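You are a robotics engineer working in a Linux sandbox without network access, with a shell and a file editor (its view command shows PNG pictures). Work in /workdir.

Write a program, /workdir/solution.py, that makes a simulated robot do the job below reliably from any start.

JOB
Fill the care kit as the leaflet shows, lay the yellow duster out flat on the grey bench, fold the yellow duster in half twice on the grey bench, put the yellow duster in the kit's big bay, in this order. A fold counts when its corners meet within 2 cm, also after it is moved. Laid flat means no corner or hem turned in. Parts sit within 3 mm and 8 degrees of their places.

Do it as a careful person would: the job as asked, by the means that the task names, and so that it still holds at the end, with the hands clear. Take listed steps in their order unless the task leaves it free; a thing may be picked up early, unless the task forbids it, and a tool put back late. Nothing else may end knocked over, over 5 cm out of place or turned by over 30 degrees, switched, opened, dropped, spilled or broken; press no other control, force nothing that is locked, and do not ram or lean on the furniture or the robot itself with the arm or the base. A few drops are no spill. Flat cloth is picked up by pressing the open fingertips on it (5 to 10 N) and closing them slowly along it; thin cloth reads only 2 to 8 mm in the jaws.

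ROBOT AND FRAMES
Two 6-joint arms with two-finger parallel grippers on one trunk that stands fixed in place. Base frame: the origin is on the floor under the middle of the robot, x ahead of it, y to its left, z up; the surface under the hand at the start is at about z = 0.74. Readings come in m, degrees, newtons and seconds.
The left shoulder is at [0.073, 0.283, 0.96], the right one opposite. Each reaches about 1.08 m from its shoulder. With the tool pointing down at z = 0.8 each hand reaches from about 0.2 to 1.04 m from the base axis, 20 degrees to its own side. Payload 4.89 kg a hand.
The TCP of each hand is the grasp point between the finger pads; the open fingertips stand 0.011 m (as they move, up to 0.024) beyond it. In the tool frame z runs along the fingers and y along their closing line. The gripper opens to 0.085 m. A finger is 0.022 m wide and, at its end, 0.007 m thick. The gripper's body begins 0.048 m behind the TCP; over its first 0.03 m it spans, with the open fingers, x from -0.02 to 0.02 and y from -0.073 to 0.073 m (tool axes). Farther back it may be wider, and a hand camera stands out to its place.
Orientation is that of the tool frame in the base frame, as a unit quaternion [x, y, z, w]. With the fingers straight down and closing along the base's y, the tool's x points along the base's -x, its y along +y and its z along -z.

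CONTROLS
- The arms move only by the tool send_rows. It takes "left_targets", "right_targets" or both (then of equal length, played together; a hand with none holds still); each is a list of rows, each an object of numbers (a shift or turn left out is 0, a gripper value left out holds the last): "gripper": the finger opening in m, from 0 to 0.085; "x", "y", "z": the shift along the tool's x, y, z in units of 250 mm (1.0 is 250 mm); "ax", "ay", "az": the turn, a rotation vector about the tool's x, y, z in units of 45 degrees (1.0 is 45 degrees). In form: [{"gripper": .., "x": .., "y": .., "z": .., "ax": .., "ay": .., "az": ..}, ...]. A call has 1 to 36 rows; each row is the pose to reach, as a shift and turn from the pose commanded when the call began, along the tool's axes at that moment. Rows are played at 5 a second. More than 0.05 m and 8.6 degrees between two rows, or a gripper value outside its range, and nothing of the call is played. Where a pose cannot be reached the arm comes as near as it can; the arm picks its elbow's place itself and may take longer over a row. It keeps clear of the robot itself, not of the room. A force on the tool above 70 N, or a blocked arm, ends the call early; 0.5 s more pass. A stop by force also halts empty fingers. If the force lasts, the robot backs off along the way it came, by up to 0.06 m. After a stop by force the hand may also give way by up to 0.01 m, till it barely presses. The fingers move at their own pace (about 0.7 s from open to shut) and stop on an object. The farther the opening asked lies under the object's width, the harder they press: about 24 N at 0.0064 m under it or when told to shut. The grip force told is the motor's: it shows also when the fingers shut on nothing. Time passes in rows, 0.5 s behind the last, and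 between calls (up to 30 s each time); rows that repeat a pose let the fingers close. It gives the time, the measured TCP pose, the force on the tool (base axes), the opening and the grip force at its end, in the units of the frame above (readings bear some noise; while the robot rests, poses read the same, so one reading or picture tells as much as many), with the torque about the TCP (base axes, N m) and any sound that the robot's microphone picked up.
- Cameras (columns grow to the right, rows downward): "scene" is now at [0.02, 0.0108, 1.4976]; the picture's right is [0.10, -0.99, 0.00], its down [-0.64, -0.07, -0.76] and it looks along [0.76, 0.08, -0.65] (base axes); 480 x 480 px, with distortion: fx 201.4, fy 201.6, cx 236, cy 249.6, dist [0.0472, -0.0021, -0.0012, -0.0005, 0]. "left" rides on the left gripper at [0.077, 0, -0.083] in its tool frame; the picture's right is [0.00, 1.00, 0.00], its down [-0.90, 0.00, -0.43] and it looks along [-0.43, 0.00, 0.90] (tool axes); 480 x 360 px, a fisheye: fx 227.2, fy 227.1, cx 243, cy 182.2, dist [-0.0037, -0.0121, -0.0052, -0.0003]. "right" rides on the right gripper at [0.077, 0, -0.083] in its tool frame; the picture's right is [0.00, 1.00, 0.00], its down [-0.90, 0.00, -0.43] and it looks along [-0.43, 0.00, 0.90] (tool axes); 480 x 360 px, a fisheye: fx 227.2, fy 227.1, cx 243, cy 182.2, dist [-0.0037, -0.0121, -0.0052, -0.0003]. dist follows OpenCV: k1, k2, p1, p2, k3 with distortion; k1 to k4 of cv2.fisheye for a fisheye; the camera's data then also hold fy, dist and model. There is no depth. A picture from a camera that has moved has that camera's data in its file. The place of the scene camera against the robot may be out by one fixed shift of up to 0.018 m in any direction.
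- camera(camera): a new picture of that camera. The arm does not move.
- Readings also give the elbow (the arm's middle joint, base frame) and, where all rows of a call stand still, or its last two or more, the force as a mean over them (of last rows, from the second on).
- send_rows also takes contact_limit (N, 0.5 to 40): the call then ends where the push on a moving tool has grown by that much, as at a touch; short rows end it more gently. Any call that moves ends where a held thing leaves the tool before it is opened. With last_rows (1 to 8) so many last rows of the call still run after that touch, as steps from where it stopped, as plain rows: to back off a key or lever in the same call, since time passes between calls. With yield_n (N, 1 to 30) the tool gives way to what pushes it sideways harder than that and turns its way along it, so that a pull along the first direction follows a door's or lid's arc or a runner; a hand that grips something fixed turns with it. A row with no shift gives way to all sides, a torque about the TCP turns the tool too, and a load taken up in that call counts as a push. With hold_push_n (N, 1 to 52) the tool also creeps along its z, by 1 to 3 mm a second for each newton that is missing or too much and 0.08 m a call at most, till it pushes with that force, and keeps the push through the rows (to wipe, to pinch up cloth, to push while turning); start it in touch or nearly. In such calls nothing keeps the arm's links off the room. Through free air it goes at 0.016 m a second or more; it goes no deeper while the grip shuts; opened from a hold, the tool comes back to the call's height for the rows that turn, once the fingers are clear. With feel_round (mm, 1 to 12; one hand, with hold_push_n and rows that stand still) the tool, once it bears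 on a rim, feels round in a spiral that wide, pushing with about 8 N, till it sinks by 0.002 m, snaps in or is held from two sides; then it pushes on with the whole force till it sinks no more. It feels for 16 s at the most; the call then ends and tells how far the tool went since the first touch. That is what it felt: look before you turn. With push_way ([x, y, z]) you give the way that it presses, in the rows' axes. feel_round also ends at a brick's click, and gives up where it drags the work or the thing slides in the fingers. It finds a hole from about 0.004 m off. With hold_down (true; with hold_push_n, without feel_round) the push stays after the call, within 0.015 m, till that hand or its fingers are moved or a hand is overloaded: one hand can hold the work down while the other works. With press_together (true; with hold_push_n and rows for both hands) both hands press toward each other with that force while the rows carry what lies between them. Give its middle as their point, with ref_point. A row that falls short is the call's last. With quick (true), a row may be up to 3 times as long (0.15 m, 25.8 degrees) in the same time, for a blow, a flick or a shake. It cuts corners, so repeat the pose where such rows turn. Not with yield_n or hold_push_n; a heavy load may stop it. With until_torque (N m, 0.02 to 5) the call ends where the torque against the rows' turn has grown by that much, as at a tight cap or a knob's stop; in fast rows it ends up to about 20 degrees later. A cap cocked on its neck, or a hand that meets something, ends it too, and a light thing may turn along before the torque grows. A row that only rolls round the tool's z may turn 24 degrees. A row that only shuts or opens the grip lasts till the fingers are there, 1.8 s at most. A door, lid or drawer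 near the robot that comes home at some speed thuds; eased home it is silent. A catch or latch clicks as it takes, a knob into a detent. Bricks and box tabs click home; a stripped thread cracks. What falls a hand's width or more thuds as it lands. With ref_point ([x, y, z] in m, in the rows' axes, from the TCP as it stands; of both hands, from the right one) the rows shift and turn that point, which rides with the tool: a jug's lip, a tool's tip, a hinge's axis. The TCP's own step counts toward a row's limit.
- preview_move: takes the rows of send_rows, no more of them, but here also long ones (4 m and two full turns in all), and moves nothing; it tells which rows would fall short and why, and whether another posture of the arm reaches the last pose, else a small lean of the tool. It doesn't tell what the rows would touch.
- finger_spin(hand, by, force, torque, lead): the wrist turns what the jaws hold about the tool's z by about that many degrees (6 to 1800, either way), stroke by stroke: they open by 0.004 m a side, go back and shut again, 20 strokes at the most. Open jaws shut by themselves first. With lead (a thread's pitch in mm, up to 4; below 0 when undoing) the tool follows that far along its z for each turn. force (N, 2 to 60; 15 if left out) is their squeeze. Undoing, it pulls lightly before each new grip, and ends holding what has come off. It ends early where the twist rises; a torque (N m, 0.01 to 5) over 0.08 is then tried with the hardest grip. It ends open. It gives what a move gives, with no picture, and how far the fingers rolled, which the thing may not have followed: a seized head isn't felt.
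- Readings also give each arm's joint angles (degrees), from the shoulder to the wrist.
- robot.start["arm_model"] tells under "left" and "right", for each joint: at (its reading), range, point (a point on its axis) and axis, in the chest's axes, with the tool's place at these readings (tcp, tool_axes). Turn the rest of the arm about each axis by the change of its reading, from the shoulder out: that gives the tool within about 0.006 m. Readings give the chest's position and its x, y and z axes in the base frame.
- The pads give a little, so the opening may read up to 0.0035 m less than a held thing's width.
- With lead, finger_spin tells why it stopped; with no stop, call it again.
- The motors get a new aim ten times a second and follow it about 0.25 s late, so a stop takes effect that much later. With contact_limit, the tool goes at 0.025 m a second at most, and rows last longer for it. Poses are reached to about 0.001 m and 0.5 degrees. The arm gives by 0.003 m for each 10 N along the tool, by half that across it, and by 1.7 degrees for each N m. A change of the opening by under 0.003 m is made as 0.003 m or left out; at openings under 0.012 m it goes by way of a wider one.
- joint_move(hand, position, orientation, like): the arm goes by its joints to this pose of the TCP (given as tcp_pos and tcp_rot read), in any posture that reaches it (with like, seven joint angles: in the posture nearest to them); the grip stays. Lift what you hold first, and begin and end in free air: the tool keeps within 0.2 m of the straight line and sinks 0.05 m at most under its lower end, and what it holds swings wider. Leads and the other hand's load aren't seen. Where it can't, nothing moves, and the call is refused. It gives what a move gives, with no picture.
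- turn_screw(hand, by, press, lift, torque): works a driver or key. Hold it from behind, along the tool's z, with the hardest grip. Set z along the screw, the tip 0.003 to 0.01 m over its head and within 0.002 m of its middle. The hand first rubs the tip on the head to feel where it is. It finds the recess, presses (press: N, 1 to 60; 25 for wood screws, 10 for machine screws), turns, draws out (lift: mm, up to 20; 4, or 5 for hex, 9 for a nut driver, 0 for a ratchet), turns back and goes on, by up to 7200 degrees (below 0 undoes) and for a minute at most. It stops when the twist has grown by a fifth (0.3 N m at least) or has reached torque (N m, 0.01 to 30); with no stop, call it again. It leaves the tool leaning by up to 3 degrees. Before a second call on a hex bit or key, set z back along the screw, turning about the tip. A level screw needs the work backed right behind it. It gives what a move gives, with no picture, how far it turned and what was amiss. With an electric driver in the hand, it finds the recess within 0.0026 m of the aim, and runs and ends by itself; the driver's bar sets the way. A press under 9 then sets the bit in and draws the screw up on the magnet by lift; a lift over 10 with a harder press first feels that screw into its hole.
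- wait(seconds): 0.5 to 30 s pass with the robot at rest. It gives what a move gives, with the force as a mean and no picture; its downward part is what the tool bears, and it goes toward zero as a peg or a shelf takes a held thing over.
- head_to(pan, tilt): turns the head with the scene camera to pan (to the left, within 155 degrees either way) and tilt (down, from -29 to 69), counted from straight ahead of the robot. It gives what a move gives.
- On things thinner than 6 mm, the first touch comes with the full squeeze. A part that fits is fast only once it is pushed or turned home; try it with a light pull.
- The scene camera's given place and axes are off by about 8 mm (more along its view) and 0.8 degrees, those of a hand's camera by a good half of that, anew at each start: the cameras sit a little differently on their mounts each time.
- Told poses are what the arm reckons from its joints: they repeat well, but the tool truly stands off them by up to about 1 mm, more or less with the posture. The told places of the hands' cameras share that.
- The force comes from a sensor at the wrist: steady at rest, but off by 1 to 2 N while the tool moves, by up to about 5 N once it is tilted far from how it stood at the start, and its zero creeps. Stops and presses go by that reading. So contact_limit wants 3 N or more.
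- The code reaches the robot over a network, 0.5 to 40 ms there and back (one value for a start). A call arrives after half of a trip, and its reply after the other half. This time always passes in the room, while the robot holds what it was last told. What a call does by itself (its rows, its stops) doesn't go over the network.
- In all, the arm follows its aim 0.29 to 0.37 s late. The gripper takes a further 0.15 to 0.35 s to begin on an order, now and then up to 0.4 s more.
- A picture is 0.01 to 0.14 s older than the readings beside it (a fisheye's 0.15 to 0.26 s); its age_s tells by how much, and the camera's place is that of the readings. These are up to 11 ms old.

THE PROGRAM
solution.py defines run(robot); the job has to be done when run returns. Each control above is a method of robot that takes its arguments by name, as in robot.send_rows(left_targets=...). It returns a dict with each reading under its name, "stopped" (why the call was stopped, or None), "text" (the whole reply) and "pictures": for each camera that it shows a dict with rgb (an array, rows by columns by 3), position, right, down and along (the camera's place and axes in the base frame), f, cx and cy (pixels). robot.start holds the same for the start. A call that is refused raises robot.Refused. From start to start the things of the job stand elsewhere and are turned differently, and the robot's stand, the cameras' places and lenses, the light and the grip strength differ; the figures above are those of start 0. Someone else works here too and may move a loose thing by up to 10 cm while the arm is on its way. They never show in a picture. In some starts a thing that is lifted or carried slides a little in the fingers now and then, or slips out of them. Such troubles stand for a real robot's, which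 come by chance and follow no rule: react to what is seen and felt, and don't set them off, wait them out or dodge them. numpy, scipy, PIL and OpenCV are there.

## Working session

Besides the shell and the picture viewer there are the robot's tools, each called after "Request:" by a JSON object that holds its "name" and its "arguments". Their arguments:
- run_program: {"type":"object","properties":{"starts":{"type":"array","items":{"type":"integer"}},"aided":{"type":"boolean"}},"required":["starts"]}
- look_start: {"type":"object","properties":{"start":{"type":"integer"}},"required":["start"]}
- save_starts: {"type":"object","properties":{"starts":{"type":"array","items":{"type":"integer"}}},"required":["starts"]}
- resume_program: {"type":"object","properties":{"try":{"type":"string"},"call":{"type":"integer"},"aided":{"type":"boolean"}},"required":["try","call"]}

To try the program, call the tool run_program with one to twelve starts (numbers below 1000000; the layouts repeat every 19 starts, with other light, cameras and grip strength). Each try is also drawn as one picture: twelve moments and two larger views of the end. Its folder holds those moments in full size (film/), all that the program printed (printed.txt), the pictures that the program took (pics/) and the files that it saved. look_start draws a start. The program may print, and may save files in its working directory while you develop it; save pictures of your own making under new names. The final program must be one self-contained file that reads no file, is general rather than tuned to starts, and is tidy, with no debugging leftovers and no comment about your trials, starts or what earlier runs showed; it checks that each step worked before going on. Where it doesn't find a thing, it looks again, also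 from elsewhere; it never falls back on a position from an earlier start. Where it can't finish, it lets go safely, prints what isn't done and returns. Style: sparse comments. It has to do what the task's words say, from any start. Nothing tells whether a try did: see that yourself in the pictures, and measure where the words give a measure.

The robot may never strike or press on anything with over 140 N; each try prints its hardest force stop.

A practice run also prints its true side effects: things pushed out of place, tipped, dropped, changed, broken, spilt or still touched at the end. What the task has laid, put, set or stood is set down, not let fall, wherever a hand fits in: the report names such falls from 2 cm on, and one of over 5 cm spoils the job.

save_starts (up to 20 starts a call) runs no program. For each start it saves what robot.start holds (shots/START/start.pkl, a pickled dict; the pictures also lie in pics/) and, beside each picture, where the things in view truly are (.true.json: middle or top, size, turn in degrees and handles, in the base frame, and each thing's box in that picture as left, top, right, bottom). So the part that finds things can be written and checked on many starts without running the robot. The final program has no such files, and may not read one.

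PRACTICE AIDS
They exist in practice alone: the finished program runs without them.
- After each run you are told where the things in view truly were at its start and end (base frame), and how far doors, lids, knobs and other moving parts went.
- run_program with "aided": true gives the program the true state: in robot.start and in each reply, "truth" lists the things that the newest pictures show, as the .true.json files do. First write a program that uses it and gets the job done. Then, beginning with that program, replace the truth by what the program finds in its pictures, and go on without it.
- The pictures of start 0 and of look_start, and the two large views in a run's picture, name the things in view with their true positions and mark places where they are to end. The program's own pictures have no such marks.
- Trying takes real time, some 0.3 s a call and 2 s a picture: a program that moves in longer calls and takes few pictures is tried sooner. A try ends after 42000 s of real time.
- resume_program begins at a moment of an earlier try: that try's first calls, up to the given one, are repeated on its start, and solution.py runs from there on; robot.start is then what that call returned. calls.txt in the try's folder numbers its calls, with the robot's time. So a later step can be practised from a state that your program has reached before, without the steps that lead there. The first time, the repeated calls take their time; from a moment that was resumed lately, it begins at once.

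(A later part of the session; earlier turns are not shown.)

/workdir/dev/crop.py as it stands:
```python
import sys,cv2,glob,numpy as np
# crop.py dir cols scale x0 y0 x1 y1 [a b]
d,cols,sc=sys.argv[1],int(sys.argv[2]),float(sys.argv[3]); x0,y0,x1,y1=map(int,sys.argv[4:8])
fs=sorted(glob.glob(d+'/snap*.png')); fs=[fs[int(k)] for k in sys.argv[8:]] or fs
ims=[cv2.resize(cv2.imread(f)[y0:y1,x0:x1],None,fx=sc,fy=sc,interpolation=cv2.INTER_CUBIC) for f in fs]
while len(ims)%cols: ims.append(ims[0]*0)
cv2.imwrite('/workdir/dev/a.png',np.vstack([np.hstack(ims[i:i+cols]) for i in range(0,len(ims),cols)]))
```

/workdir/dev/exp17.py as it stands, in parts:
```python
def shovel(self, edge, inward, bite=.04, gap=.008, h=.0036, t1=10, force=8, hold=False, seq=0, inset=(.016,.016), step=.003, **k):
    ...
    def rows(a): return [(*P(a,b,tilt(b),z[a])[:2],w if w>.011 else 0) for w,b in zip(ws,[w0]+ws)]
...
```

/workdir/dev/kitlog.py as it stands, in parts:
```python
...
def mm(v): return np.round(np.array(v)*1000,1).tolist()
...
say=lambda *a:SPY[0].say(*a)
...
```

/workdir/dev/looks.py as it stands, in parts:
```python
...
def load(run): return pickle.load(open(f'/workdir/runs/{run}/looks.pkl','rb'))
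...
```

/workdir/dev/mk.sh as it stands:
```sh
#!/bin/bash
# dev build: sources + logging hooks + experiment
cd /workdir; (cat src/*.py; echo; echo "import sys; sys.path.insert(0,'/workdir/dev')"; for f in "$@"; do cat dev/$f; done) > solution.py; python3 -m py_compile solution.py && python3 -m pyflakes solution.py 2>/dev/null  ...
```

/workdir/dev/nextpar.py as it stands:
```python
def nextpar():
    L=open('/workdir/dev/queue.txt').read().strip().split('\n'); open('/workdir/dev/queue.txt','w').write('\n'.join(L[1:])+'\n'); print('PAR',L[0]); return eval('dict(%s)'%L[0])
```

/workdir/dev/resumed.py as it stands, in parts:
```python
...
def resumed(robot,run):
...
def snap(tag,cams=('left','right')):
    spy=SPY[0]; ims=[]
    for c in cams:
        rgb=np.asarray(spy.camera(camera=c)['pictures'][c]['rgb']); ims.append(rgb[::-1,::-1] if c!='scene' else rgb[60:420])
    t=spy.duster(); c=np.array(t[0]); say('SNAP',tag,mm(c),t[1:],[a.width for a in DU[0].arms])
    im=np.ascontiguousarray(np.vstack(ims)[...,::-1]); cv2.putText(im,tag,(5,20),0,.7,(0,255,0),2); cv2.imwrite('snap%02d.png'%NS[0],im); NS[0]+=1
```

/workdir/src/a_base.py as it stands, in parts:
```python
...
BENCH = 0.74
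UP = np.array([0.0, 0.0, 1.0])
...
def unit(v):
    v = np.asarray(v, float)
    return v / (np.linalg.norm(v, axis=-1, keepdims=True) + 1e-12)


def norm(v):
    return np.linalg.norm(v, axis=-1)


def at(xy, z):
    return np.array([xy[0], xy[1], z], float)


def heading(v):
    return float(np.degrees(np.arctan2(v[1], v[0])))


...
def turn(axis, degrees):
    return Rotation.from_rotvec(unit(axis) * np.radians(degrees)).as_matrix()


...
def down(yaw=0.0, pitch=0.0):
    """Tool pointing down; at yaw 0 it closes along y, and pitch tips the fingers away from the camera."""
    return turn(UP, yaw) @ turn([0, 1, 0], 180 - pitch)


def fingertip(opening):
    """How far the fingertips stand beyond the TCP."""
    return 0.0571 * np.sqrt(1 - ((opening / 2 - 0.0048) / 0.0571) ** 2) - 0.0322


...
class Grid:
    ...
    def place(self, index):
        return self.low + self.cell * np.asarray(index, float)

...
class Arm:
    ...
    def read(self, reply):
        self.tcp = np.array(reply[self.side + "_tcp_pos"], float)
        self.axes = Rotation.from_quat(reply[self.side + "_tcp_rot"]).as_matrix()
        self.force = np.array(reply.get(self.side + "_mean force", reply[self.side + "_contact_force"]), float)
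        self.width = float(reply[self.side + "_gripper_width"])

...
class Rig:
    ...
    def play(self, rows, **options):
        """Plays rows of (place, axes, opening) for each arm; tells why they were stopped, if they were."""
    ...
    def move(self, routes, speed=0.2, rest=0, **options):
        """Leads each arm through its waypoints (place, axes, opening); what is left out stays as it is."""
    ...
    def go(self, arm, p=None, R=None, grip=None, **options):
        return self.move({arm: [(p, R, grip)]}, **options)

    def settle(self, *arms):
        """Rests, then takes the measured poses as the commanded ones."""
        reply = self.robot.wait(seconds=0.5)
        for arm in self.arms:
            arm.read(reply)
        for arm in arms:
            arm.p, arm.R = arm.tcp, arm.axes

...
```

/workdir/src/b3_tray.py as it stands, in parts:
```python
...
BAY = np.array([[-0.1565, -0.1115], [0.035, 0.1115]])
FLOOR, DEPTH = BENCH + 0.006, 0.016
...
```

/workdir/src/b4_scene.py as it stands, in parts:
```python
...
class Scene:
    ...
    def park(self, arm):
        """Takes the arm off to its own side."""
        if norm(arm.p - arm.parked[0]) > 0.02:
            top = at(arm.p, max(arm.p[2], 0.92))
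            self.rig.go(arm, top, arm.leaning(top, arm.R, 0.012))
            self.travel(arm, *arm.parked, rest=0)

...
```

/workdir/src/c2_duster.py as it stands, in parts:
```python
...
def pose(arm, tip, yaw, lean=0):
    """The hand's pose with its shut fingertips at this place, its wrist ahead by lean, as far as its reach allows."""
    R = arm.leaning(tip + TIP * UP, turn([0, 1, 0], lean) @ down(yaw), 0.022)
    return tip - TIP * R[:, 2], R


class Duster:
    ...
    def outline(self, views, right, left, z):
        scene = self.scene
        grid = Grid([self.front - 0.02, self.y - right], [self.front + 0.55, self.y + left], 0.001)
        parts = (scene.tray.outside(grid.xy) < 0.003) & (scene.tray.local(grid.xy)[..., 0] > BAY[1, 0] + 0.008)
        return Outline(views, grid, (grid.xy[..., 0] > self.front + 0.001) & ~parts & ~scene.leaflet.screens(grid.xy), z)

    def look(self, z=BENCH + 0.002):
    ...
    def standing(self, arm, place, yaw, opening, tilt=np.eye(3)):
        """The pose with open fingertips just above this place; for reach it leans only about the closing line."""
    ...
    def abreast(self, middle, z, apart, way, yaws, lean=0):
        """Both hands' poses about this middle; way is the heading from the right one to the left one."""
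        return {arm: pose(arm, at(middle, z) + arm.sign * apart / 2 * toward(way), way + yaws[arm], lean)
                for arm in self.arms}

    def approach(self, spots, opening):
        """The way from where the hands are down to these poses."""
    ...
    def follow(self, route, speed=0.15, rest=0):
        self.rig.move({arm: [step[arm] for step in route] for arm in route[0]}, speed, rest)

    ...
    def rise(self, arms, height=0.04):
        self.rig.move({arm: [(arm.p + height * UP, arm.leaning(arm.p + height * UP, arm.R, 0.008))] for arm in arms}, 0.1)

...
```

View /workdir/dev/a.png

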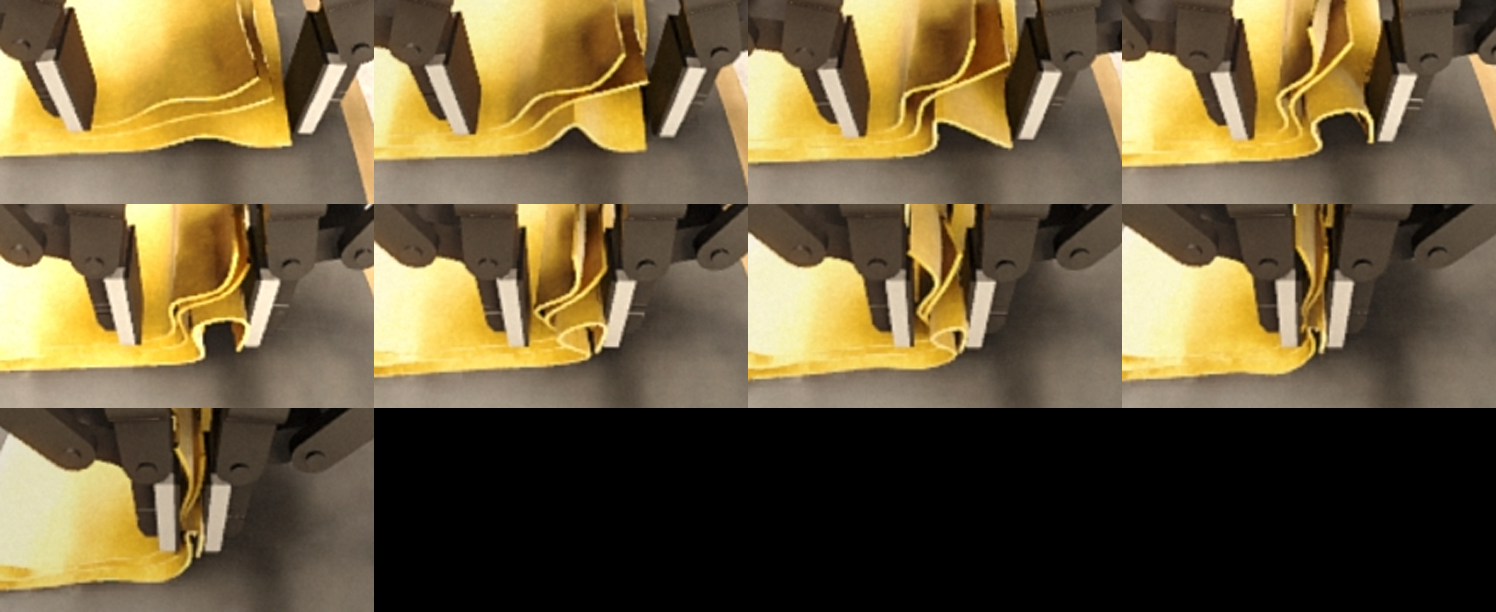

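```bash
cd /workdir; python3 - <<'E'
s=open('dev/exp17.py').read()
s=s[:s.index('@quiet')]
open('dev/shovel.py','w').write(s)
open('dev/exp18.py','w').write('''
def stow3(self,outline,bite=.06,zr=.757,sweep=0.02,**k):
    tray=self.scene.tray
    a,b,c,e=outline.quad; inward=unit(c+e-a-b); across=unit(a-b)
    shovel(self,(a,b),inward,bite=bite,**k)
    apart, yaws = norm(b - a) - 0.032, dict(zip(self.arms, (-180, 0)))
    free=.158-bite
    lifted = [self.abreast((a + b) / 2 + (bite+s) * inward, z, apart, heading(across), yaws) for s, z in ((0.02, 0.8), (0.07, 0.89))]
    steps = ((0.13,0.89),(0.18,FLOOR+free+.025),(0.175,FLOOR+free-.005),(0.175-.6*free,FLOOR+.6*free),(0.175-.9*free,FLOOR+.3*free),(0.015+bite,zr))
    route = lifted + [self.abreast(tray.place((BAY[0, 0] + s, 0), 0), z, apart, heading(tray.R[:, 1]), yaws) for s, z in steps]
    for k,st in enumerate(route):
        self.follow([st],0.1,1)
        if k in (1,len(route)-1): snap('step%d'%k)
    self.rig.move({arm: [(None, None, 0.05)] for arm in self.arms}, rest=1); snap('opened')
    self.rig.move({arm: [(arm.p+[-sweep,0,0],),(arm.p+[-sweep-.01,0,0.025],),(arm.p+[-sweep-.05,0,0.05],)] for arm in self.arms},.05, rest=2); snap('risen')
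    self.follow([self.abreast(tray.place((BAY[0, 0]+0.02, 0), 0), 0.93, apart, 90, yaws)])
    self.scene.park(self.rig.right)
    views = self.scene.views(self.rig.left, [(tray.place((-0.04, 0), 0), 0, 0.16)]); snap('end',('left','scene'))
    return self.outline(views, 0, 0.5, FLOOR + 0.007)
@quiet
def run(robot):
    par=nextpar(); d=resumed(robot,par.get('run','036_start34'))
    stow3(d,d.look(BENCH+.007),**par)
''')
E
echo "bite=.06,h=.004" > dev/queue.txt
cd dev; ./mk.sh kitlog.py clothlog.py resumed.py nextpar.py shovel.py exp18.py
```

```text
(no output)
```

Request:
{"name": "resume_program", "arguments": {"try": "036_start34", "call": 120, "aided": true}}

```text
start 34: the program ran to its end; ended at 368 s after 35 calls; force stops 0; side effects: none; picture: runs/044_start34/film.png
truly, at the start (base frame, m): green wax tin middle [0.665, -0.286, 0.766], turned 21.0 degrees; red wax tin middle [0.477, -0.132, 0.766], turned -179.0 degrees; oil bottle middle [0.82, -0.216, 0.757], turned 90.0 degrees; cream filler stick middle [0.5, -0.277, 0.783], turned -90.0 degrees; orange filler stick middle [0.52, -0.223, 0.783], turned -90.0 degrees; brown filler stick middle [0.605, -0.153, 0.783], turned -90.0 degrees; black filler stick middle [0.595, -0.215, 0.783], turned -90.0 degrees; round wax brush middle [0.745, -0.151, 0.788], turned -141.0 degrees; yellow duster middle [0.579, 0.161, 0.761], its own corners [[0.636, 0.185, 0.741], [0.66, 0.102, 0.741], [0.574, 0.181, 0.803], [0.603, 0.251, 0.741]], 20% lying open; grey bench top [0.745, 0.11, 0.74], turned -90.0 degrees; kit's big bay top [0.544, 0.435, 0.746], turned -90.0 degrees; care kit tray middle [0.605, 0.435, 0.751], turned -90.0 degrees; polish parts board middle [0.605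, -0.215, 0.744], turned -90.0 degrees
truly, at the end (base frame, m): green wax tin middle [0.665, -0.286, 0.766], turned 21.0 degrees; red wax tin middle [0.477, -0.132, 0.766], turned -179.0 degrees; oil bottle middle [0.82, -0.216, 0.757], turned 90.0 degrees; cream filler stick middle [0.5, -0.277, 0.783], turned -90.0 degrees; orange filler stick middle [0.52, -0.223, 0.783], turned -90.0 degrees; brown filler stick middle [0.605, -0.153, 0.783], turned -90.0 degrees; black filler stick middle [0.595, -0.215, 0.783], turned -90.0 degrees; round wax brush middle [0.745, -0.151, 0.788], turned -141.0 degrees; yellow duster middle [0.552, 0.437, 0.757], its own corners [[0.508, 0.51, 0.747], [0.493, 0.512, 0.775], [0.485, 0.509, 0.763], [0.506, 0.516, 0.747]], 25% lying open; grey bench top [0.745, 0.11, 0.74], turned -90.0 degrees; kit's big bay top [0.544, 0.435, 0.746], turned -90.0 degrees; care kit tray middle [0.605, 0.435, 0.751], turned -90.0 degrees
```

```bash
cd /workdir; cat runs/044_start34/log.txt | cut -c1-220; python3 dev/crop.py runs/044_start34 6 0.7 60 0 420 720
```

```text
PAR bite=.06,h=.004
[3 320s 3r] LOOK  area 0.27 open 0.27 whole 1 sides [165.8, 158.5, 163.0, 158.4] flaw [5.5, 7.2] true [21.2, 6.7, 17.0, 9.5, 14.5, 23.1] top 0.759
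[6 328s 18r]   pinch z [0.7585 0.758 ] [0.0692, 0.0689] [[-0.7, 1.1, 5.2], [-0.2, -1.2, 5.3]]
[6 328s 18r] moment [[0.01, -0.01, 0.04], [0.01, 0.34, 0.01]]
[6 328s 18r] outer z [-0.5, -1.0]
[7 334s 55r] force [[-3.4, -0.2, 10.2], [-2.4, 0.1, 10.4]] [np.float64(0.7668), np.float64(0.7653)]
[10 335s 66r] SNAP ploughed [[484.0, 103.0, 750.0], [483.0, 100.0, 797.0], [477.0, 102.0, 791.0], [483.0, 110.0, 760.0]] (0.21, 0.797) [0.0065, 0.0065]
[14 339s 87r] SNAP step1 [[555.0, 101.0, 887.0], [561.0, 99.0, 934.0], [555.0, 100.0, 929.0], [555.0, 109.0, 897.0]] (0.07, 0.934) [0.0065, 0.0065]
[22 351s 170r] SNAP step7 [[523.0, 507.0, 755.0], [529.0, 505.0, 803.0], [523.0, 506.0, 798.0], [523.0, 514.0, 766.0]] (0.19, 0.803) [0.006, 0.0065]
[25 353s 184r] SNAP opened [[511.0, 510.0, 747.0], [507.0, 512.0, 780.0], [501.0, 508.0, 780.0], [506.0, 516.0, 747.0]] (0.23, 0.79) [0.0496, 0.0496]
[28 356s 193r] SNAP risen [[508.0, 510.0, 747.0], [493.0, 512.0, 775.0], [485.0, 509.0, 763.0], [506.0, 516.0, 747.0]] (0.25, 0.779) [0.0496, 0.0496]
[35 368s 205r] SNAP end [[508.0, 510.0, 747.0], [493.0, 512.0, 775.0], [485.0, 509.0, 763.0], [506.0, 516.0, 747.0]] (0.25, 0.779) [0.0852, 0.0496]
[35 368s 205r] LOOK  area 0.24 open 0.25 whole 1 sides [167.0, 149.0, 158.0, 144.6] flaw [5.4, 7.9] true [31.8, 14.7, 27.3, 6.3, 28.0, 31.1] top 0.779
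```

View /workdir/dev/a.png

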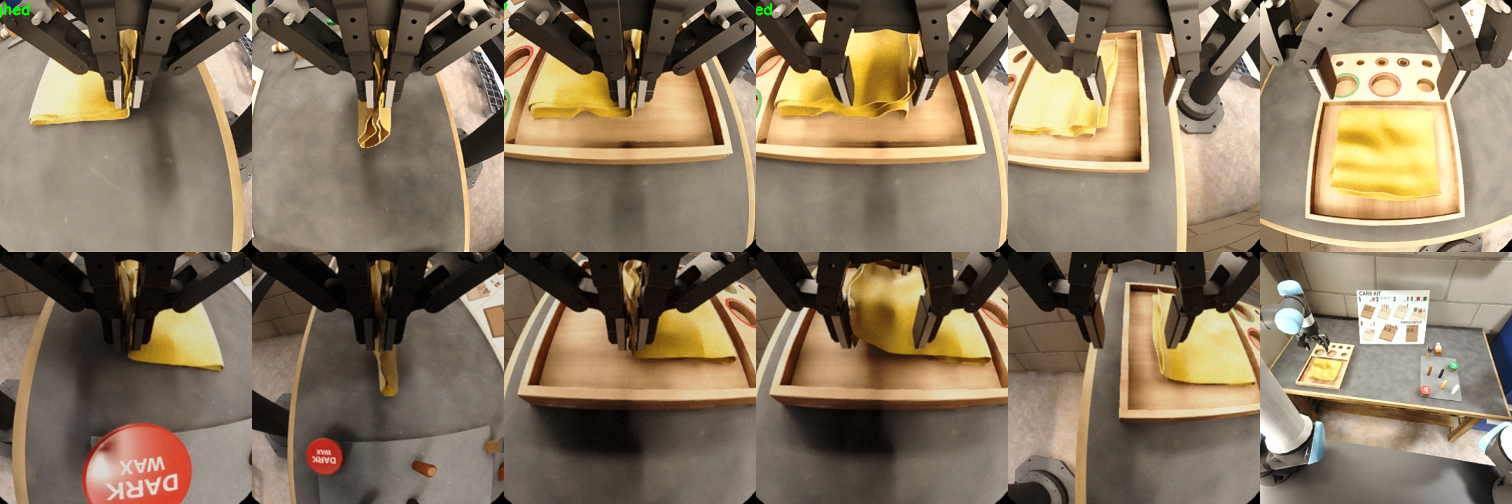

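```bash
cd /workdir; python3 - <<'E'
s=open('dev/exp18.py').read()
s=s.replace("    self.rig.move({arm: [(arm.p+[-sweep,0,0],)","""    self.rise(self.arms,.05); snap('risen')
    Q=lambda s,z:self.abreast(tray.place((BAY[0, 0] + s, 0), 0), z, apart-.004, heading(tray.R[:, 1]), yaws)
    self.follow([Q(.13,.81)]); self.rig.move({arm: [(None, None, 0.014)] for arm in self.arms}, rest=1)
    self.follow([Q(.13,FLOOR+zi),Q(.075,FLOOR+zi)],.04,1); snap('ironing')
    self.follow([Q(.025,FLOOR+zi)],.04,1); snap('ironed')
    self.rise(self.arms,.05); snap('risen')
    #""").replace("sweep=0.02","zi=.007")
s=s.replace("    stow3(d,","""    if par.get('pat'):
        a,b,c,e=d.look(BENCH+.007).quad; L=d.rig.left
        for k in (0,1):
            p,R=pose(L,at(a+[.03+.0*k,-.022,0],.76),-180)
            d.rig.go(L,p+.05*UP,R,0.014); d.rig.go(L,p-.01*UP,speed=.04); d.rig.play({L:[(L.p+[-.02*k*np.clip(i/5-1,0,1),0,0],L.R,.014) for i in range(12)]},hold_push_n=10); snap('pressed',('left',)*2); d.rig.go(L,L.p+.04*UP,rest=2); snap('patted',('left',)*2)
    stow3(d,""")
open('dev/exp18.py','w').write(s)
E
echo "bite=.06,h=.004,pat=1" > dev/queue.txt
cd dev; ./mk.sh kitlog.py clothlog.py resumed.py nextpar.py shovel.py exp18.py
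```

```text
(no output)
```

Request:
{"name": "resume_program", "arguments": {"try": "036_start34", "call": 120, "aided": true}}

```text
start 34: the program ran to its end; ended at 400 s after 65 calls; force stops 0; side effects: none; picture: runs/045_start34/film.png
truly, at the start (base frame, m): green wax tin middle [0.665, -0.286, 0.766], turned 21.0 degrees; red wax tin middle [0.477, -0.132, 0.766], turned -179.0 degrees; oil bottle middle [0.82, -0.216, 0.757], turned 90.0 degrees; cream filler stick middle [0.5, -0.277, 0.783], turned -90.0 degrees; orange filler stick middle [0.52, -0.223, 0.783], turned -90.0 degrees; brown filler stick middle [0.605, -0.153, 0.783], turned -90.0 degrees; black filler stick middle [0.595, -0.215, 0.783], turned -90.0 degrees; round wax brush middle [0.745, -0.151, 0.788], turned -141.0 degrees; yellow duster middle [0.579, 0.161, 0.761], its own corners [[0.636, 0.185, 0.741], [0.66, 0.102, 0.741], [0.574, 0.181, 0.803], [0.603, 0.251, 0.741]], 20% lying open; grey bench top [0.745, 0.11, 0.74], turned -90.0 degrees; kit's big bay top [0.544, 0.435, 0.746], turned -90.0 degrees; care kit tray middle [0.605, 0.435, 0.751], turned -90.0 degrees; polish parts board middle [0.605, -0.215, 0.744], turned -90.0 degrees
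truly, at the end (base frame, m): green wax tin middle [0.665, -0.286, 0.766], turned 21.0 degrees; red wax tin middle [0.477, -0.132, 0.766], turned -179.0 degrees; oil bottle middle [0.82, -0.216, 0.757], turned 90.0 degrees; cream filler stick middle [0.5, -0.277, 0.783], turned -90.0 degrees; orange filler stick middle [0.52, -0.223, 0.783], turned -90.0 degrees; brown filler stick middle [0.605, -0.153, 0.783], turned -90.0 degrees; black filler stick middle [0.595, -0.215, 0.783], turned -90.0 degrees; round wax brush middle [0.745, -0.151, 0.788], turned -141.0 degrees; yellow duster middle [0.49, 0.433, 0.754], its own corners [[0.446, 0.503, 0.749], [0.439, 0.501, 0.788], [0.431, 0.502, 0.773], [0.446, 0.509, 0.758]], 23% lying open; grey bench top [0.745, 0.11, 0.74], turned -90.0 degrees; kit's big bay top [0.541, 0.435, 0.746], turned -90.0 degrees; care kit tray middle [0.602, 0.435, 0.751], turned -90.0 degrees
```

```bash
cd /workdir; grep "SNAP\|LOOK\|Err" runs/045_start34/log.txt | cut -c1-220; python3 dev/crop.py runs/045_start34 5 1.1 110 30 380 230
```

```text
[3 320s 4r] LOOK  area 0.27 open 0.27 whole 1 sides [165.8, 158.5, 163.0, 158.4] flaw [5.5, 7.2] true [21.2, 6.7, 17.0, 9.5, 14.5, 23.1] top 0.759
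[8 329s 25r] SNAP pressed [[428.0, 105.0, 741.0], [438.0, 100.0, 744.0], [435.0, 102.0, 743.0], [428.0, 114.0, 743.0]] (0.27, 0.757) [0.0145, 0.0848]
[11 330s 31r] SNAP patted [[428.0, 105.0, 741.0], [440.0, 100.0, 755.0], [436.0, 102.0, 751.0], [428.0, 114.0, 744.0]] (0.27, 0.759) [0.0145, 0.0848]
[16 336s 52r] SNAP pressed [[410.0, 105.0, 741.0], [419.0, 100.0, 744.0], [417.0, 102.0, 743.0], [410.0, 113.0, 744.0]] (0.26, 0.757) [0.0145, 0.0848]
[19 338s 57r] SNAP patted [[408.0, 104.0, 741.0], [420.0, 100.0, 754.0], [417.0, 101.0, 751.0], [408.0, 113.0, 744.0]] (0.27, 0.759) [0.0145, 0.0848]
[22 342s 62r] LOOK  area 0.27 open 0.27 whole 0 sides [166.8, 159.2, 162.4, 159.2] flaw [6.5, 7.7] true [18.1, 4.4, 16.6, 9.5, 13.8, 20.3] top 0.759
[29 358s 147r] SNAP ploughed [[466.0, 103.0, 751.0], [463.0, 100.0, 797.0], [459.0, 100.0, 791.0], [465.0, 109.0, 759.0]] (0.19, 0.797) [0.0053, 0.0065]
[33 361s 180r] SNAP step1 [[537.0, 105.0, 888.0], [541.0, 102.0, 934.0], [536.0, 102.0, 929.0], [537.0, 111.0, 897.0]] (0.07, 0.934) [0.0053, 0.0065]
[41 373s 281r] SNAP step7 [[520.0, 507.0, 756.0], [524.0, 500.0, 802.0], [520.0, 502.0, 797.0], [520.0, 513.0, 766.0]] (0.2, 0.802) [0.0053, 0.0065]
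[44 375s 298r] SNAP opened [[486.0, 505.0, 747.0], [499.0, 500.0, 788.0], [498.0, 500.0, 785.0], [498.0, 512.0, 757.0]] (0.24, 0.788) [0.0503, 0.05]
[47 377s 306r] SNAP risen [[484.0, 505.0, 747.0], [483.0, 502.0, 768.0], [481.0, 501.0, 759.0], [481.0, 511.0, 747.0]] (0.25, 0.778) [0.0503, 0.05]
[52 384s 326r] SNAP ironing [[451.0, 506.0, 749.0], [454.0, 499.0, 793.0], [446.0, 501.0, 767.0], [449.0, 512.0, 749.0]] (0.24, 0.793) [0.0145, 0.0139]
[55 386s 346r] SNAP ironed [[446.0, 503.0, 750.0], [441.0, 498.0, 793.0], [430.0, 499.0, 778.0], [446.0, 507.0, 759.0]] (0.19, 0.794) [0.0139, 0.0136]
[58 387s 356r] SNAP risen [[446.0, 503.0, 749.0], [439.0, 501.0, 788.0], [431.0, 502.0, 773.0], [446.0, 509.0, 758.0]] (0.23, 0.788) [0.0145, 0.0139]
[65 400s 369r] SNAP end [[446.0, 503.0, 749.0], [439.0, 501.0, 788.0], [431.0, 502.0, 773.0], [446.0, 509.0, 758.0]] (0.23, 0.788) [0.0852, 0.0139]
[65 400s 369r] LOOK  area 0.23 open 0.23 whole 1 sides [169.0, 144.0, 153.7, 135.2] flaw [6.4, 4.0] true [39.7, 17.0, 22.3, 10.8, 28.3, 31.8] top 0.788
```

View /workdir/dev/a.png

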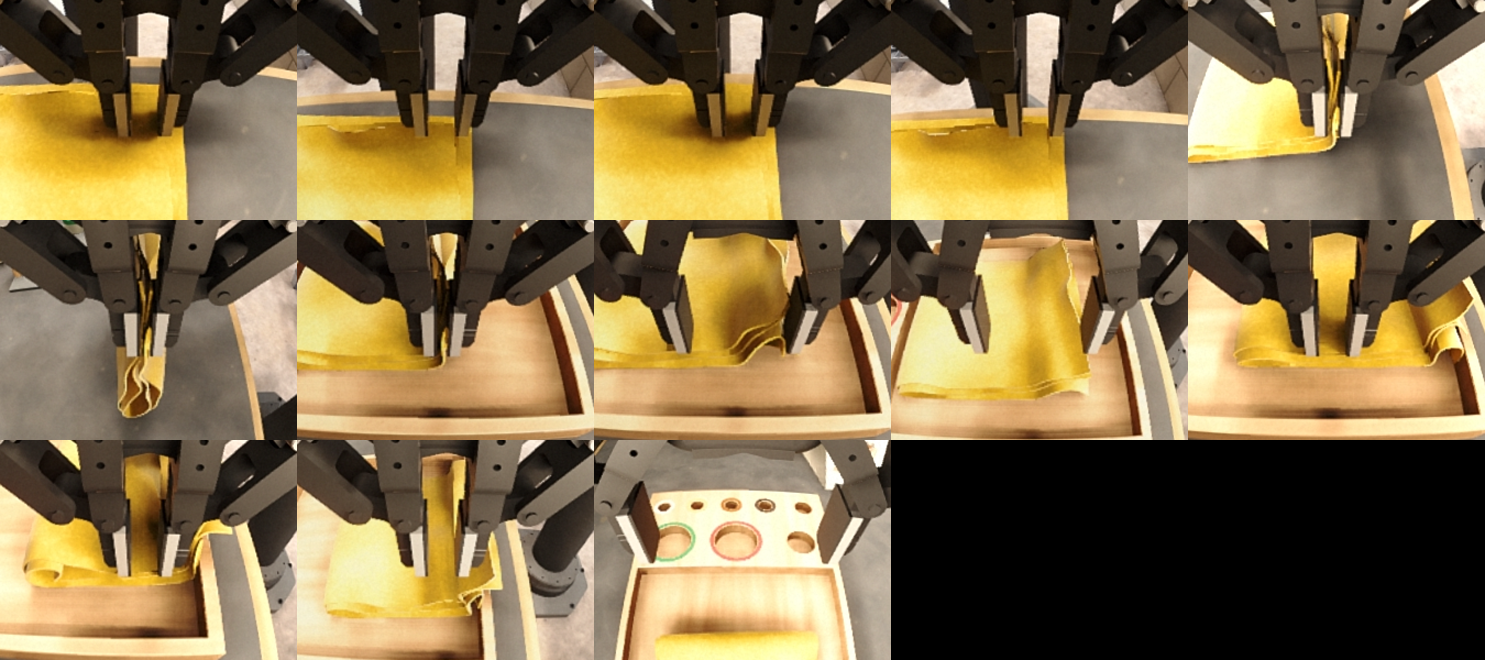

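```bash
cd /workdir; grep -n "def bench_edges" -A28 src/b3_tray.py; cat dev/looks.py; python3 - <<'E'
import pickle
L=pickle.load(open('runs/036_start34/truthlog.pkl','rb'))
print([t for t in L[0][2] if 'bench' in t['name']])
E
grep -h " front " runs/03[46]_start*/log.txt | sed 's/.*front \([0-9.]*\) tray \[ *\([0-9.]*\).*/\1 \2/' | tr '\n' ';'
```

```text
115:def bench_edges(views, tray):
116-    """The x of the bench's front edge and the y of its left end, where the wooden trim meets the grey top."""
117-    grid = Grid([0.25, -0.6], [1.0, 1.0], 0.002)
118-    tint, seen = grid.mosaic(views, [view.tint[..., 2] for view in views])
119-    valid = cv2.erode(np.uint8((seen > 0) & (tray.outside(grid.xy) > 0.02)), np.ones((7, 7)))
120-    along_x, along_y = np.gradient(cv2.GaussianBlur(tint.clip(0, 0.3), (0, 0), 1)) * valid
121-    front = along_x.sum(1).argmin()
122-    end = (along_y[front:].sum(0) * (grid.xy[0, :, 1] > tray.p[1])).argmax()
123-    return grid.place((front, end)) + [-0.003, 0.003]
from off import *
def view(t):
    rgb,p,R,f,m,k,hand=t
    return View(dict(rgb=rgb,position=p,right=R[:,0],down=R[:,1],along=R[:,2],f=f[0],fy=f[1],cx=m[0],cy=m[1],dist=k),hand,np.zeros(6))
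def load(run): return pickle.load(open(f'/workdir/runs/{run}/looks.pkl','rb'))
def parts(r):
    g=Grid(r['low'],r['low']+.001*np.array(r['shape'])-1e-6,.001); al=np.unpackbits(r['allowed'])[:g.shape[0]*g.shape[1]].reshape(g.shape)>0
    return [view(v) for v in r['views']],g,al,r['z']
def pict(r,sc=.5,label='',crop=(0,440,90,570),marks=True):
    vs,g,al,z=parts(r)
    im=np.dstack([g.mosaic(vs,[v.rgb[...,c].astype(np.float32) for v in vs],z)[0] for c in range(3)]).clip(0,255).astype(np.uint8)
    px=lambda p:tuple(int(v) for v in ((np.asarray(p[:2])-g.low)/g.cell)[::-1])
    if marks:
        try:
            o=Outline(vs,g,al,z); cv2.polylines(im,[np.array([px(c) for c in o.points[::3]])],True,(0,0,255),1)
            for k,m in o.tips():
                if m>.1: cv2.circle(im,px(o.points[k]),int(4+10*m),(0,255,255),2)
        except Trouble: pass
        for p in r.get('spots',[]): cv2.circle(im,px(p),7,(255,0,0),-1)
        for p in r['true'][0]: cv2.drawMarker(im,px(p),(255,0,255),cv2.MARKER_CROSS,16,3)
    im=im[crop[0]:crop[1],crop[2]:crop[3]]
    im=cv2.resize(np.ascontiguousarray(im[::-1,::-1]),None,fx=sc,fy=sc,interpolation=cv2.INTER_AREA)
    cv2.putText(im,'%s %d %s %.2f'%(label,r['n'],r['stage'][:6],r['true'][1]),(2,12),0,.42,(255,255,255),1)
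    return im
if __name__=='__main__':
    # looks.py prefix cols scale start:a-b ...
    ims=[]
    for a in sys.argv[4:]:
        s,_,ks=a.partition(':'); R=load(f'{sys.argv[1]}_start{s}')
        idx=range(len(R)) if not ks else [k for q in ks.split(',') for k in (range(int(q.split('_')[0]),int(q.split('_')[1])+1) if '_' in q else [int(q)])]
        ims+=[pict(R[k],float(sys.argv[3]),f'{s}.{k}') for k in idx if k<len(R)]
    tile(ims,int(sys.argv[2]))
[{'name': 'grey bench', 'top': [0.745, 0.11, 0.74], 'size': [1.28, 0.68], 'yaw': -90.0}]
0.505 0.7054;0.405 0.6049;0.555 0.755;0.355 0.5552;0.355 0.5551;0.455 0.655;0.405 0.6046;0.405 0.6046;0.505 0.705;0.505 0.7049;0.555 0.7556;0.405 0.6052;0.505 0.7052;0.505 0.7054;0.555 0.7549;0.355 0.5552;0.505 0.7057;0.405 0.6048;0.405 0.6046;0.505 0.7049;0.505 0.7049;0.505 0.7051;
```

```bash
cd /workdir; grep -h "open 1.0 \|open 0.99 " runs/03[56]_start*/log.txt | sed 's/.*open \([0-9.]*\).*top \(.*\)/\1:\2/' | tr '\n' ' '; grep -l "lies_open\|open" runs/0[012]*/log.txt 2>/dev/null | head -20 | tr '\n' ' '; python3 dev/looks.py 036 3 1.0 34:$(python3 -c "
import pickle;n=len(pickle.load(open('runs/036_start34/looks.pkl','rb')));print('%d_%d'%(n-4,n-2))")
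```

```text
0.99:0.751 1.0:0.75 1.0:0.746 1.0:0.754 1.0:0.751 0.99:0.753 0.99:0.752 1.0:0.751 1.0:0.75 1.0:0.748 1.0:0.749 1.0:0.751 1.0:0.748 1.0:0.747 runs/019_start2/log.txt runs/020_start2/log.txt runs/021_start2/log.txt runs/022_start2/log.txt runs/025_start21/log.txt runs/027_start21/log.txt runs/028_start21/log.txt runs/029_start19/log.txt runs/029_start20/log.txt runs/029_start21/log.txt runs/029_start26/log.txt runs/029_start29/log.txt runs/029_start31/log.txt runs/029_start32/log.txt runs/029_start34/log.txt runs/029_start35/log.txt runs/029_start37/log.txt 
```

View /workdir/dev/a.png

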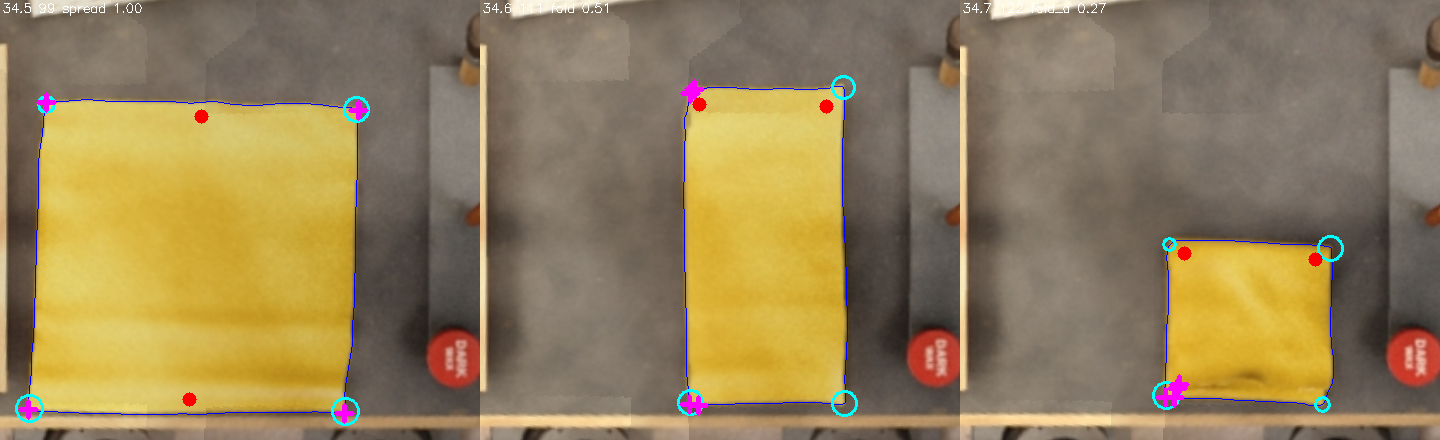

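```bash
cd /workdir; cat > dev/exp19.py <<'E'
def stow4(self,outline,inset=.022,w=.05,force=8,zr=.757,side=.018,rel=0,**k):
    tray=self.scene.tray; rig=self.rig
    a,b,c,e=outline.quad; inward=unit(c+e-a-b); across=unit(a-b); bite=inset+w/2
    apart, yaws = norm(b - a) - 2*side, dict(zip(self.arms, (-180, 0)))
    spots={arm:self.standing(arm,place+bite*inward,heading(across)-90-90*arm.sign,w) for arm,place in zip(self.arms,(a-side*across,b+side*across))}
    route=self.approach(spots,w); self.follow(route[1:-1],.2,1); rig.move({a:[s] for a,s in spots.items()},.06,1)
    rig.play({a:[(a.p,a.R,g) for g in [w]*10+list(np.arange(w,.012,-.005))[1:]+[0,0,0]] for a in self.arms},hold_push_n=force)
    rig.move({a:[(a.p+.012*UP,None,0)] for a in self.arms},.05,1); snap('pinched')
    free=.158-inset-w
    lifted = [self.abreast((a + b) / 2 + (bite+s) * inward, z, apart, heading(across), yaws) for s, z in ((0.02, 0.8), (0.07, 0.89))]
    steps = ((0.13,0.89),(0.18,FLOOR+free+.025),(0.175,FLOOR+free-.005),(0.175-.6*free,FLOOR+.6*free),(0.175-.9*free,FLOOR+.3*free),(0.015+inset+w,zr))
    route = lifted + [self.abreast(tray.place((BAY[0, 0] + s, 0), 0), z, apart, heading(tray.R[:, 1]), yaws) for s, z in steps]
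    for k,st in enumerate(route):
        self.follow([st],0.1,1)
        if k in (1,len(route)-1): snap('step%d'%k)
    self.rig.move({arm: [(None, None, 0.06)] for arm in self.arms}, rest=1); snap('opened')
    self.rise(self.arms,.05); snap('risen')
@quiet
def run(robot):
    par=nextpar(); d=resumed(robot,par.get('run','036_start34'))
    stow4(d,d.look(BENCH+.007),**par)
E
echo "w=.05" > dev/queue.txt
cd dev; ./mk.sh kitlog.py clothlog.py resumed.py nextpar.py exp19.py
```

```text
(no output)
```

Request:
{"name": "resume_program", "arguments": {"try": "036_start34", "call": 120, "aided": true}}

```text
start 34: the program ran to its end; ended at 356 s after 27 calls; force stops 0; side effects: none; picture: runs/046_start34/film.png
truly, at the start (base frame, m): green wax tin middle [0.665, -0.286, 0.766], turned 21.0 degrees; red wax tin middle [0.477, -0.132, 0.766], turned -179.0 degrees; oil bottle middle [0.82, -0.216, 0.757], turned 90.0 degrees; cream filler stick middle [0.5, -0.277, 0.783], turned -90.0 degrees; orange filler stick middle [0.52, -0.223, 0.783], turned -90.0 degrees; brown filler stick middle [0.605, -0.153, 0.783], turned -90.0 degrees; black filler stick middle [0.595, -0.215, 0.783], turned -90.0 degrees; round wax brush middle [0.745, -0.151, 0.788], turned -141.0 degrees; yellow duster middle [0.579, 0.161, 0.761], its own corners [[0.636, 0.185, 0.741], [0.66, 0.102, 0.741], [0.574, 0.181, 0.803], [0.603, 0.251, 0.741]], 20% lying open; grey bench top [0.745, 0.11, 0.74], turned -90.0 degrees; kit's big bay top [0.544, 0.435, 0.746], turned -90.0 degrees; care kit tray middle [0.605, 0.435, 0.751], turned -90.0 degrees; polish parts board middle [0.605, -0.215, 0.744], turned -90.0 degrees
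truly, at the end (base frame, m): green wax tin middle [0.665, -0.286, 0.766], turned 21.0 degrees; oil bottle middle [0.82, -0.216, 0.757], turned 90.0 degrees; cream filler stick middle [0.5, -0.277, 0.783], turned -90.0 degrees; round wax brush middle [0.745, -0.151, 0.788], turned -141.0 degrees; yellow duster middle [0.569, 0.416, 0.755], its own corners [[0.468, 0.395, 0.747], [0.501, 0.502, 0.747], [0.533, 0.498, 0.747], [0.464, 0.395, 0.749]], 28% lying open; grey bench top [0.745, 0.11, 0.74], turned -90.0 degrees; kit's big bay top [0.544, 0.435, 0.746], turned -90.0 degrees; care kit tray middle [0.605, 0.435, 0.751], turned -90.0 degrees
```

```bash
cd /workdir; grep "SNAP\|pinch\|Err" runs/046_start34/log.txt | cut -c1-220; python3 dev/crop.py runs/046_start34 5 1.1 110 30 380 590
```

```text
[6 336s 91r]   pinch z [0.7686 0.7678] [0.0068, 0.006] [[0.4, 0.6, 7.9], [-1.2, -0.5, 7.9]]
[9 338s 107r] SNAP pinched [[424.0, 102.0, 741.0], [457.0, 99.0, 746.0], [444.0, 100.0, 745.0], [423.0, 110.0, 744.0]] (0.24, 0.772) [0.0036, 0.002]
[13 341s 132r] SNAP step1 [[424.0, 102.0, 741.0], [529.0, 99.0, 878.0], [532.0, 100.0, 857.0], [423.0, 109.0, 743.0]] (0.21, 0.906) [0.0036, 0.002]
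[21 353s 215r] SNAP step7 [[468.0, 395.0, 747.0], [520.0, 504.0, 747.0], [522.0, 492.0, 747.0], [464.0, 395.0, 749.0]] (0.27, 0.79) [0.0036, 0.002]
[24 355s 230r] SNAP opened [[468.0, 395.0, 747.0], [503.0, 504.0, 747.0], [533.0, 498.0, 747.0], [464.0, 395.0, 749.0]] (0.28, 0.792) [0.06, 0.0604]
[27 356s 238r] SNAP risen [[468.0, 395.0, 747.0], [501.0, 502.0, 747.0], [533.0, 498.0, 747.0], [464.0, 395.0, 749.0]] (0.28, 0.792) [0.06, 0.0604]
```

View /workdir/dev/a.png

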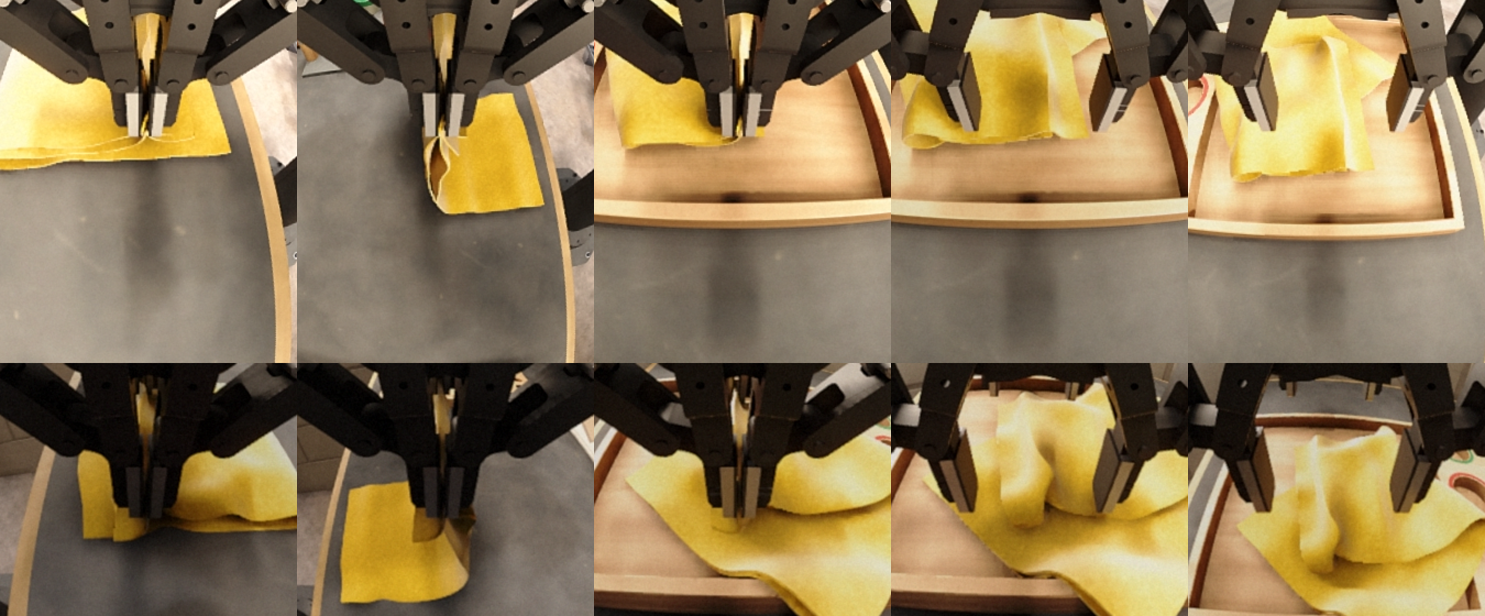

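```bash
cd /workdir; cat > dev/lick.py <<'E'
def lick(self,outline,bite=.04,v=.018,t0=24,inset=(.018,.014),force=7,film=0,h=.003,**k):
    rig=self.rig; a,b,c,e=outline.quad; inward=unit(c+e-a-b); across=unit(a-b); X=np.array([1.,0,0])
    def P(arm,I,w,tilt,yaw=0):
        R=turn(UP,yaw)@turn([0,-1,0],tilt)@down(-90*arm.sign)
        return I-R[:,2]*fingertip(w)-R[:,1]*arm.sign*w/2,R
    w0=(bite+.011)/np.cos(np.radians(t0)); yaw=heading(across)-90
    I={arm:at(p+bite*inward,BENCH+.014) for arm,p in zip(self.arms,(a-inset[0]*across,b+inset[1]*across))}
    apart=norm(I[rig.left]-I[rig.right]); mid=(I[rig.left][1]+I[rig.right][1])/2
    spots={arm:P(arm,I[arm],w0,0,yaw) for arm in self.arms}
    route=self.approach(spots,w0); self.follow(route[1:-1],.2,1); rig.move({a:[s] for a,s in spots.items()},.06,1)
    rig.play({a:[(a.p,a.R,w0)]*12 for a in self.arms},hold_push_n=force)
    z={a:BENCH+.014+a.p[2]-spots[a][0][2] for a in self.arms}; say('inner z',mm([q-BENCH for q in z.values()]))
    I={arm:np.array([self.front-v+bite,mid+arm.sign*apart/2,z[arm]]) for arm in self.arms}
    rig.move({a:[(*P(a,I[a],w0,0),w0)] for a in self.arms},.03,1)
    rig.move({a:[(*P(a,I[a],w0,t),w0) for t in np.linspace(0,t0,5)[1:]] for a in self.arms},.03,1); snap('tilted',('left',)*2)
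    w1=bite*np.cos(np.radians(t0))+.001
    steps=[(w,t0) for w in np.linspace(w0,w1,5)[1:]]+[(w1-.003*i,t) for i,t in ((1,t0-4),(2,t0-8),(3,t0-13),(3,4),(4,-2),(5,-5),(6,-4),(7,-2))]
    prev=(w0,t0); rows={a:[] for a in self.arms}
    for i,(w,t) in enumerate(steps):
        for a in self.arms: rows[a]+=[(*P(a,I[a],prev[0],(prev[1]+t)/2),w),(*P(a,I[a],w,t),w)]
        prev=(w,t)
        if film and i in (3,5,7,9):
            rig.play(rows); rows={a:[] for a in self.arms}; snap('w%.0f t%d'%(w*1000,t),('left',)*2); print('      ',rig.left.force,rig.right.force)
    for a in self.arms: rows[a]+=[(*P(a,I[a]+.001*UP,w,0),0) for w in (prev[0],.006,.004,.004)]
    rig.play(rows)
    rig.move({a:[(a.p+.012*UP,None,0)] for a in self.arms},.05,1); snap('licked')
    return apart
E
cat > dev/exp20.py <<'E'
@quiet
def run(robot):
    par=nextpar(); d=resumed(robot,par.get('run','036_start34')); rig=d.rig; L=rig.left
    if par.get('feel'):
        p,R=pose(L,np.array([d.front-.03,.22,.73]),-90); rig.go(L,p+.08*UP,R,.014); rig.go(L,p,speed=.06); rig.go(L,p+[.03,0,0],speed=.01,contact_limit=3); rig.settle(L)
        say('face at',L.tcp[0]+.007+.0075,d.front,L.force); rig.go(L,L.p+[-.01,0,0]); rig.go(L,L.p+.08*UP)
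    lick(d,d.look(BENCH+.007),**par)
E
echo "feel=1,film=1" > dev/queue.txt
cd dev; ./mk.sh kitlog.py clothlog.py resumed.py nextpar.py lick.py exp20.py
```

```text
(no output)
```

Request:
{"name": "resume_program", "arguments": {"try": "036_start34", "call": 120, "aided": true}}

```text
start 34: the program ran to its end; ended at 356 s after 32 calls; force stops 0; side effects: duster is still touched; picture: runs/047_start34/film.png
truly, at the start (base frame, m): green wax tin middle [0.665, -0.286, 0.766], turned 21.0 degrees; red wax tin middle [0.477, -0.132, 0.766], turned -179.0 degrees; oil bottle middle [0.82, -0.216, 0.757], turned 90.0 degrees; cream filler stick middle [0.5, -0.277, 0.783], turned -90.0 degrees; orange filler stick middle [0.52, -0.223, 0.783], turned -90.0 degrees; brown filler stick middle [0.605, -0.153, 0.783], turned -90.0 degrees; black filler stick middle [0.595, -0.215, 0.783], turned -90.0 degrees; round wax brush middle [0.745, -0.151, 0.788], turned -141.0 degrees; yellow duster middle [0.579, 0.161, 0.761], its own corners [[0.636, 0.185, 0.741], [0.66, 0.102, 0.741], [0.574, 0.181, 0.803], [0.603, 0.251, 0.741]], 20% lying open; grey bench top [0.745, 0.11, 0.74], turned -90.0 degrees; kit's big bay top [0.544, 0.435, 0.746], turned -90.0 degrees; care kit tray middle [0.605, 0.435, 0.751], turned -90.0 degrees; polish parts board middle [0.605, -0.215, 0.744], turned -90.0 degrees
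truly, at the end (base frame, m): green wax tin middle [0.665, -0.286, 0.766], turned 21.0 degrees; red wax tin middle [0.477, -0.132, 0.766], turned -179.0 degrees; oil bottle middle [0.82, -0.216, 0.757], turned 90.0 degrees; cream filler stick middle [0.5, -0.277, 0.783], turned -90.0 degrees; brown filler stick middle [0.605, -0.153, 0.783], turned -90.0 degrees; round wax brush middle [0.745, -0.151, 0.788], turned -141.0 degrees; yellow duster middle [0.472, 0.031, 0.747], its own corners [[0.423, 0.103, 0.768], [0.426, 0.099, 0.775], [0.425, 0.1, 0.771], [0.424, 0.111, 0.772]], 22% lying open; grey bench top [0.745, 0.11, 0.74], turned -90.0 degrees; kit's big bay top [0.544, 0.435, 0.746], turned -90.0 degrees; polish parts board middle [0.605, -0.215, 0.744], turned -90.0 degrees; care kit tray middle [0.605, 0.435, 0.751], turned -90.0 degrees
```

```bash
cd /workdir; grep -v "LOOK" runs/047_start34/log.txt | cut -c1-220; python3 dev/crop.py runs/047_start34 3 2 130 60 370 200
```

```text
PAR feel=1,film=1
   [3] send_rows: stop stopped in row 3 (left hand): the force on the tool changed [[0.3754, 0.2207, 0.7557]]
[4 325s 6r] face at 0.38980000000000004 0.405 [-0.81  0.13  0.61]
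[12 339s 34r]   pinch z [0.7634 0.762 ] [0.0568, 0.0564] [[-0.6, 0.8, 3.8], [0.5, -0.9, 4.0]]
[12 339s 34r] inner z [3.4, 2.0]
[16 343s 62r] SNAP tilted [[387.0, 103.0, 741.0], [405.0, 99.0, 759.0], [397.0, 100.0, 752.0], [387.0, 112.0, 745.0]] (0.27, 0.759) [0.0568, 0.0568]
[19 347s 90r] SNAP w38 t24 [[387.0, 103.0, 742.0], [404.0, 99.0, 759.0], [396.0, 100.0, 751.0], [386.0, 112.0, 746.0]] (0.27, 0.76) [0.0381, 0.0381]
       [-1.9  2.4  7.3] [ 1.1 -0.7  4.4]
[22 348s 102r] SNAP w32 t16 [[392.0, 103.0, 751.0], [404.0, 99.0, 760.0], [396.0, 100.0, 752.0], [391.0, 112.0, 754.0]] (0.26, 0.76) [0.0316, 0.0313]
       [-2.4  1.7  4.9] [-0.1 -0.1  5.1]
[25 350s 114r] SNAP w29 t4 [[398.0, 103.0, 756.0], [405.0, 99.0, 761.0], [402.0, 100.0, 758.0], [399.0, 111.0, 760.0]] (0.25, 0.761) [0.0287, 0.0287]
       [-0.6  0.8  7.2] [0.3 0.2 6.7]
[28 351s 126r] SNAP w23 t-5 [[409.0, 103.0, 760.0], [415.0, 99.0, 765.0], [413.0, 100.0, 762.0], [411.0, 111.0, 763.0]] (0.25, 0.765) [0.0224, 0.0224]
       [-1.6  0.1  8.3] [-0.4 -0.9  7.6]
[32 356s 166r] SNAP licked [[423.0, 103.0, 768.0], [426.0, 99.0, 775.0], [425.0, 100.0, 771.0], [424.0, 111.0, 772.0]] (0.22, 0.775) [0.0041, 0.0041]
```

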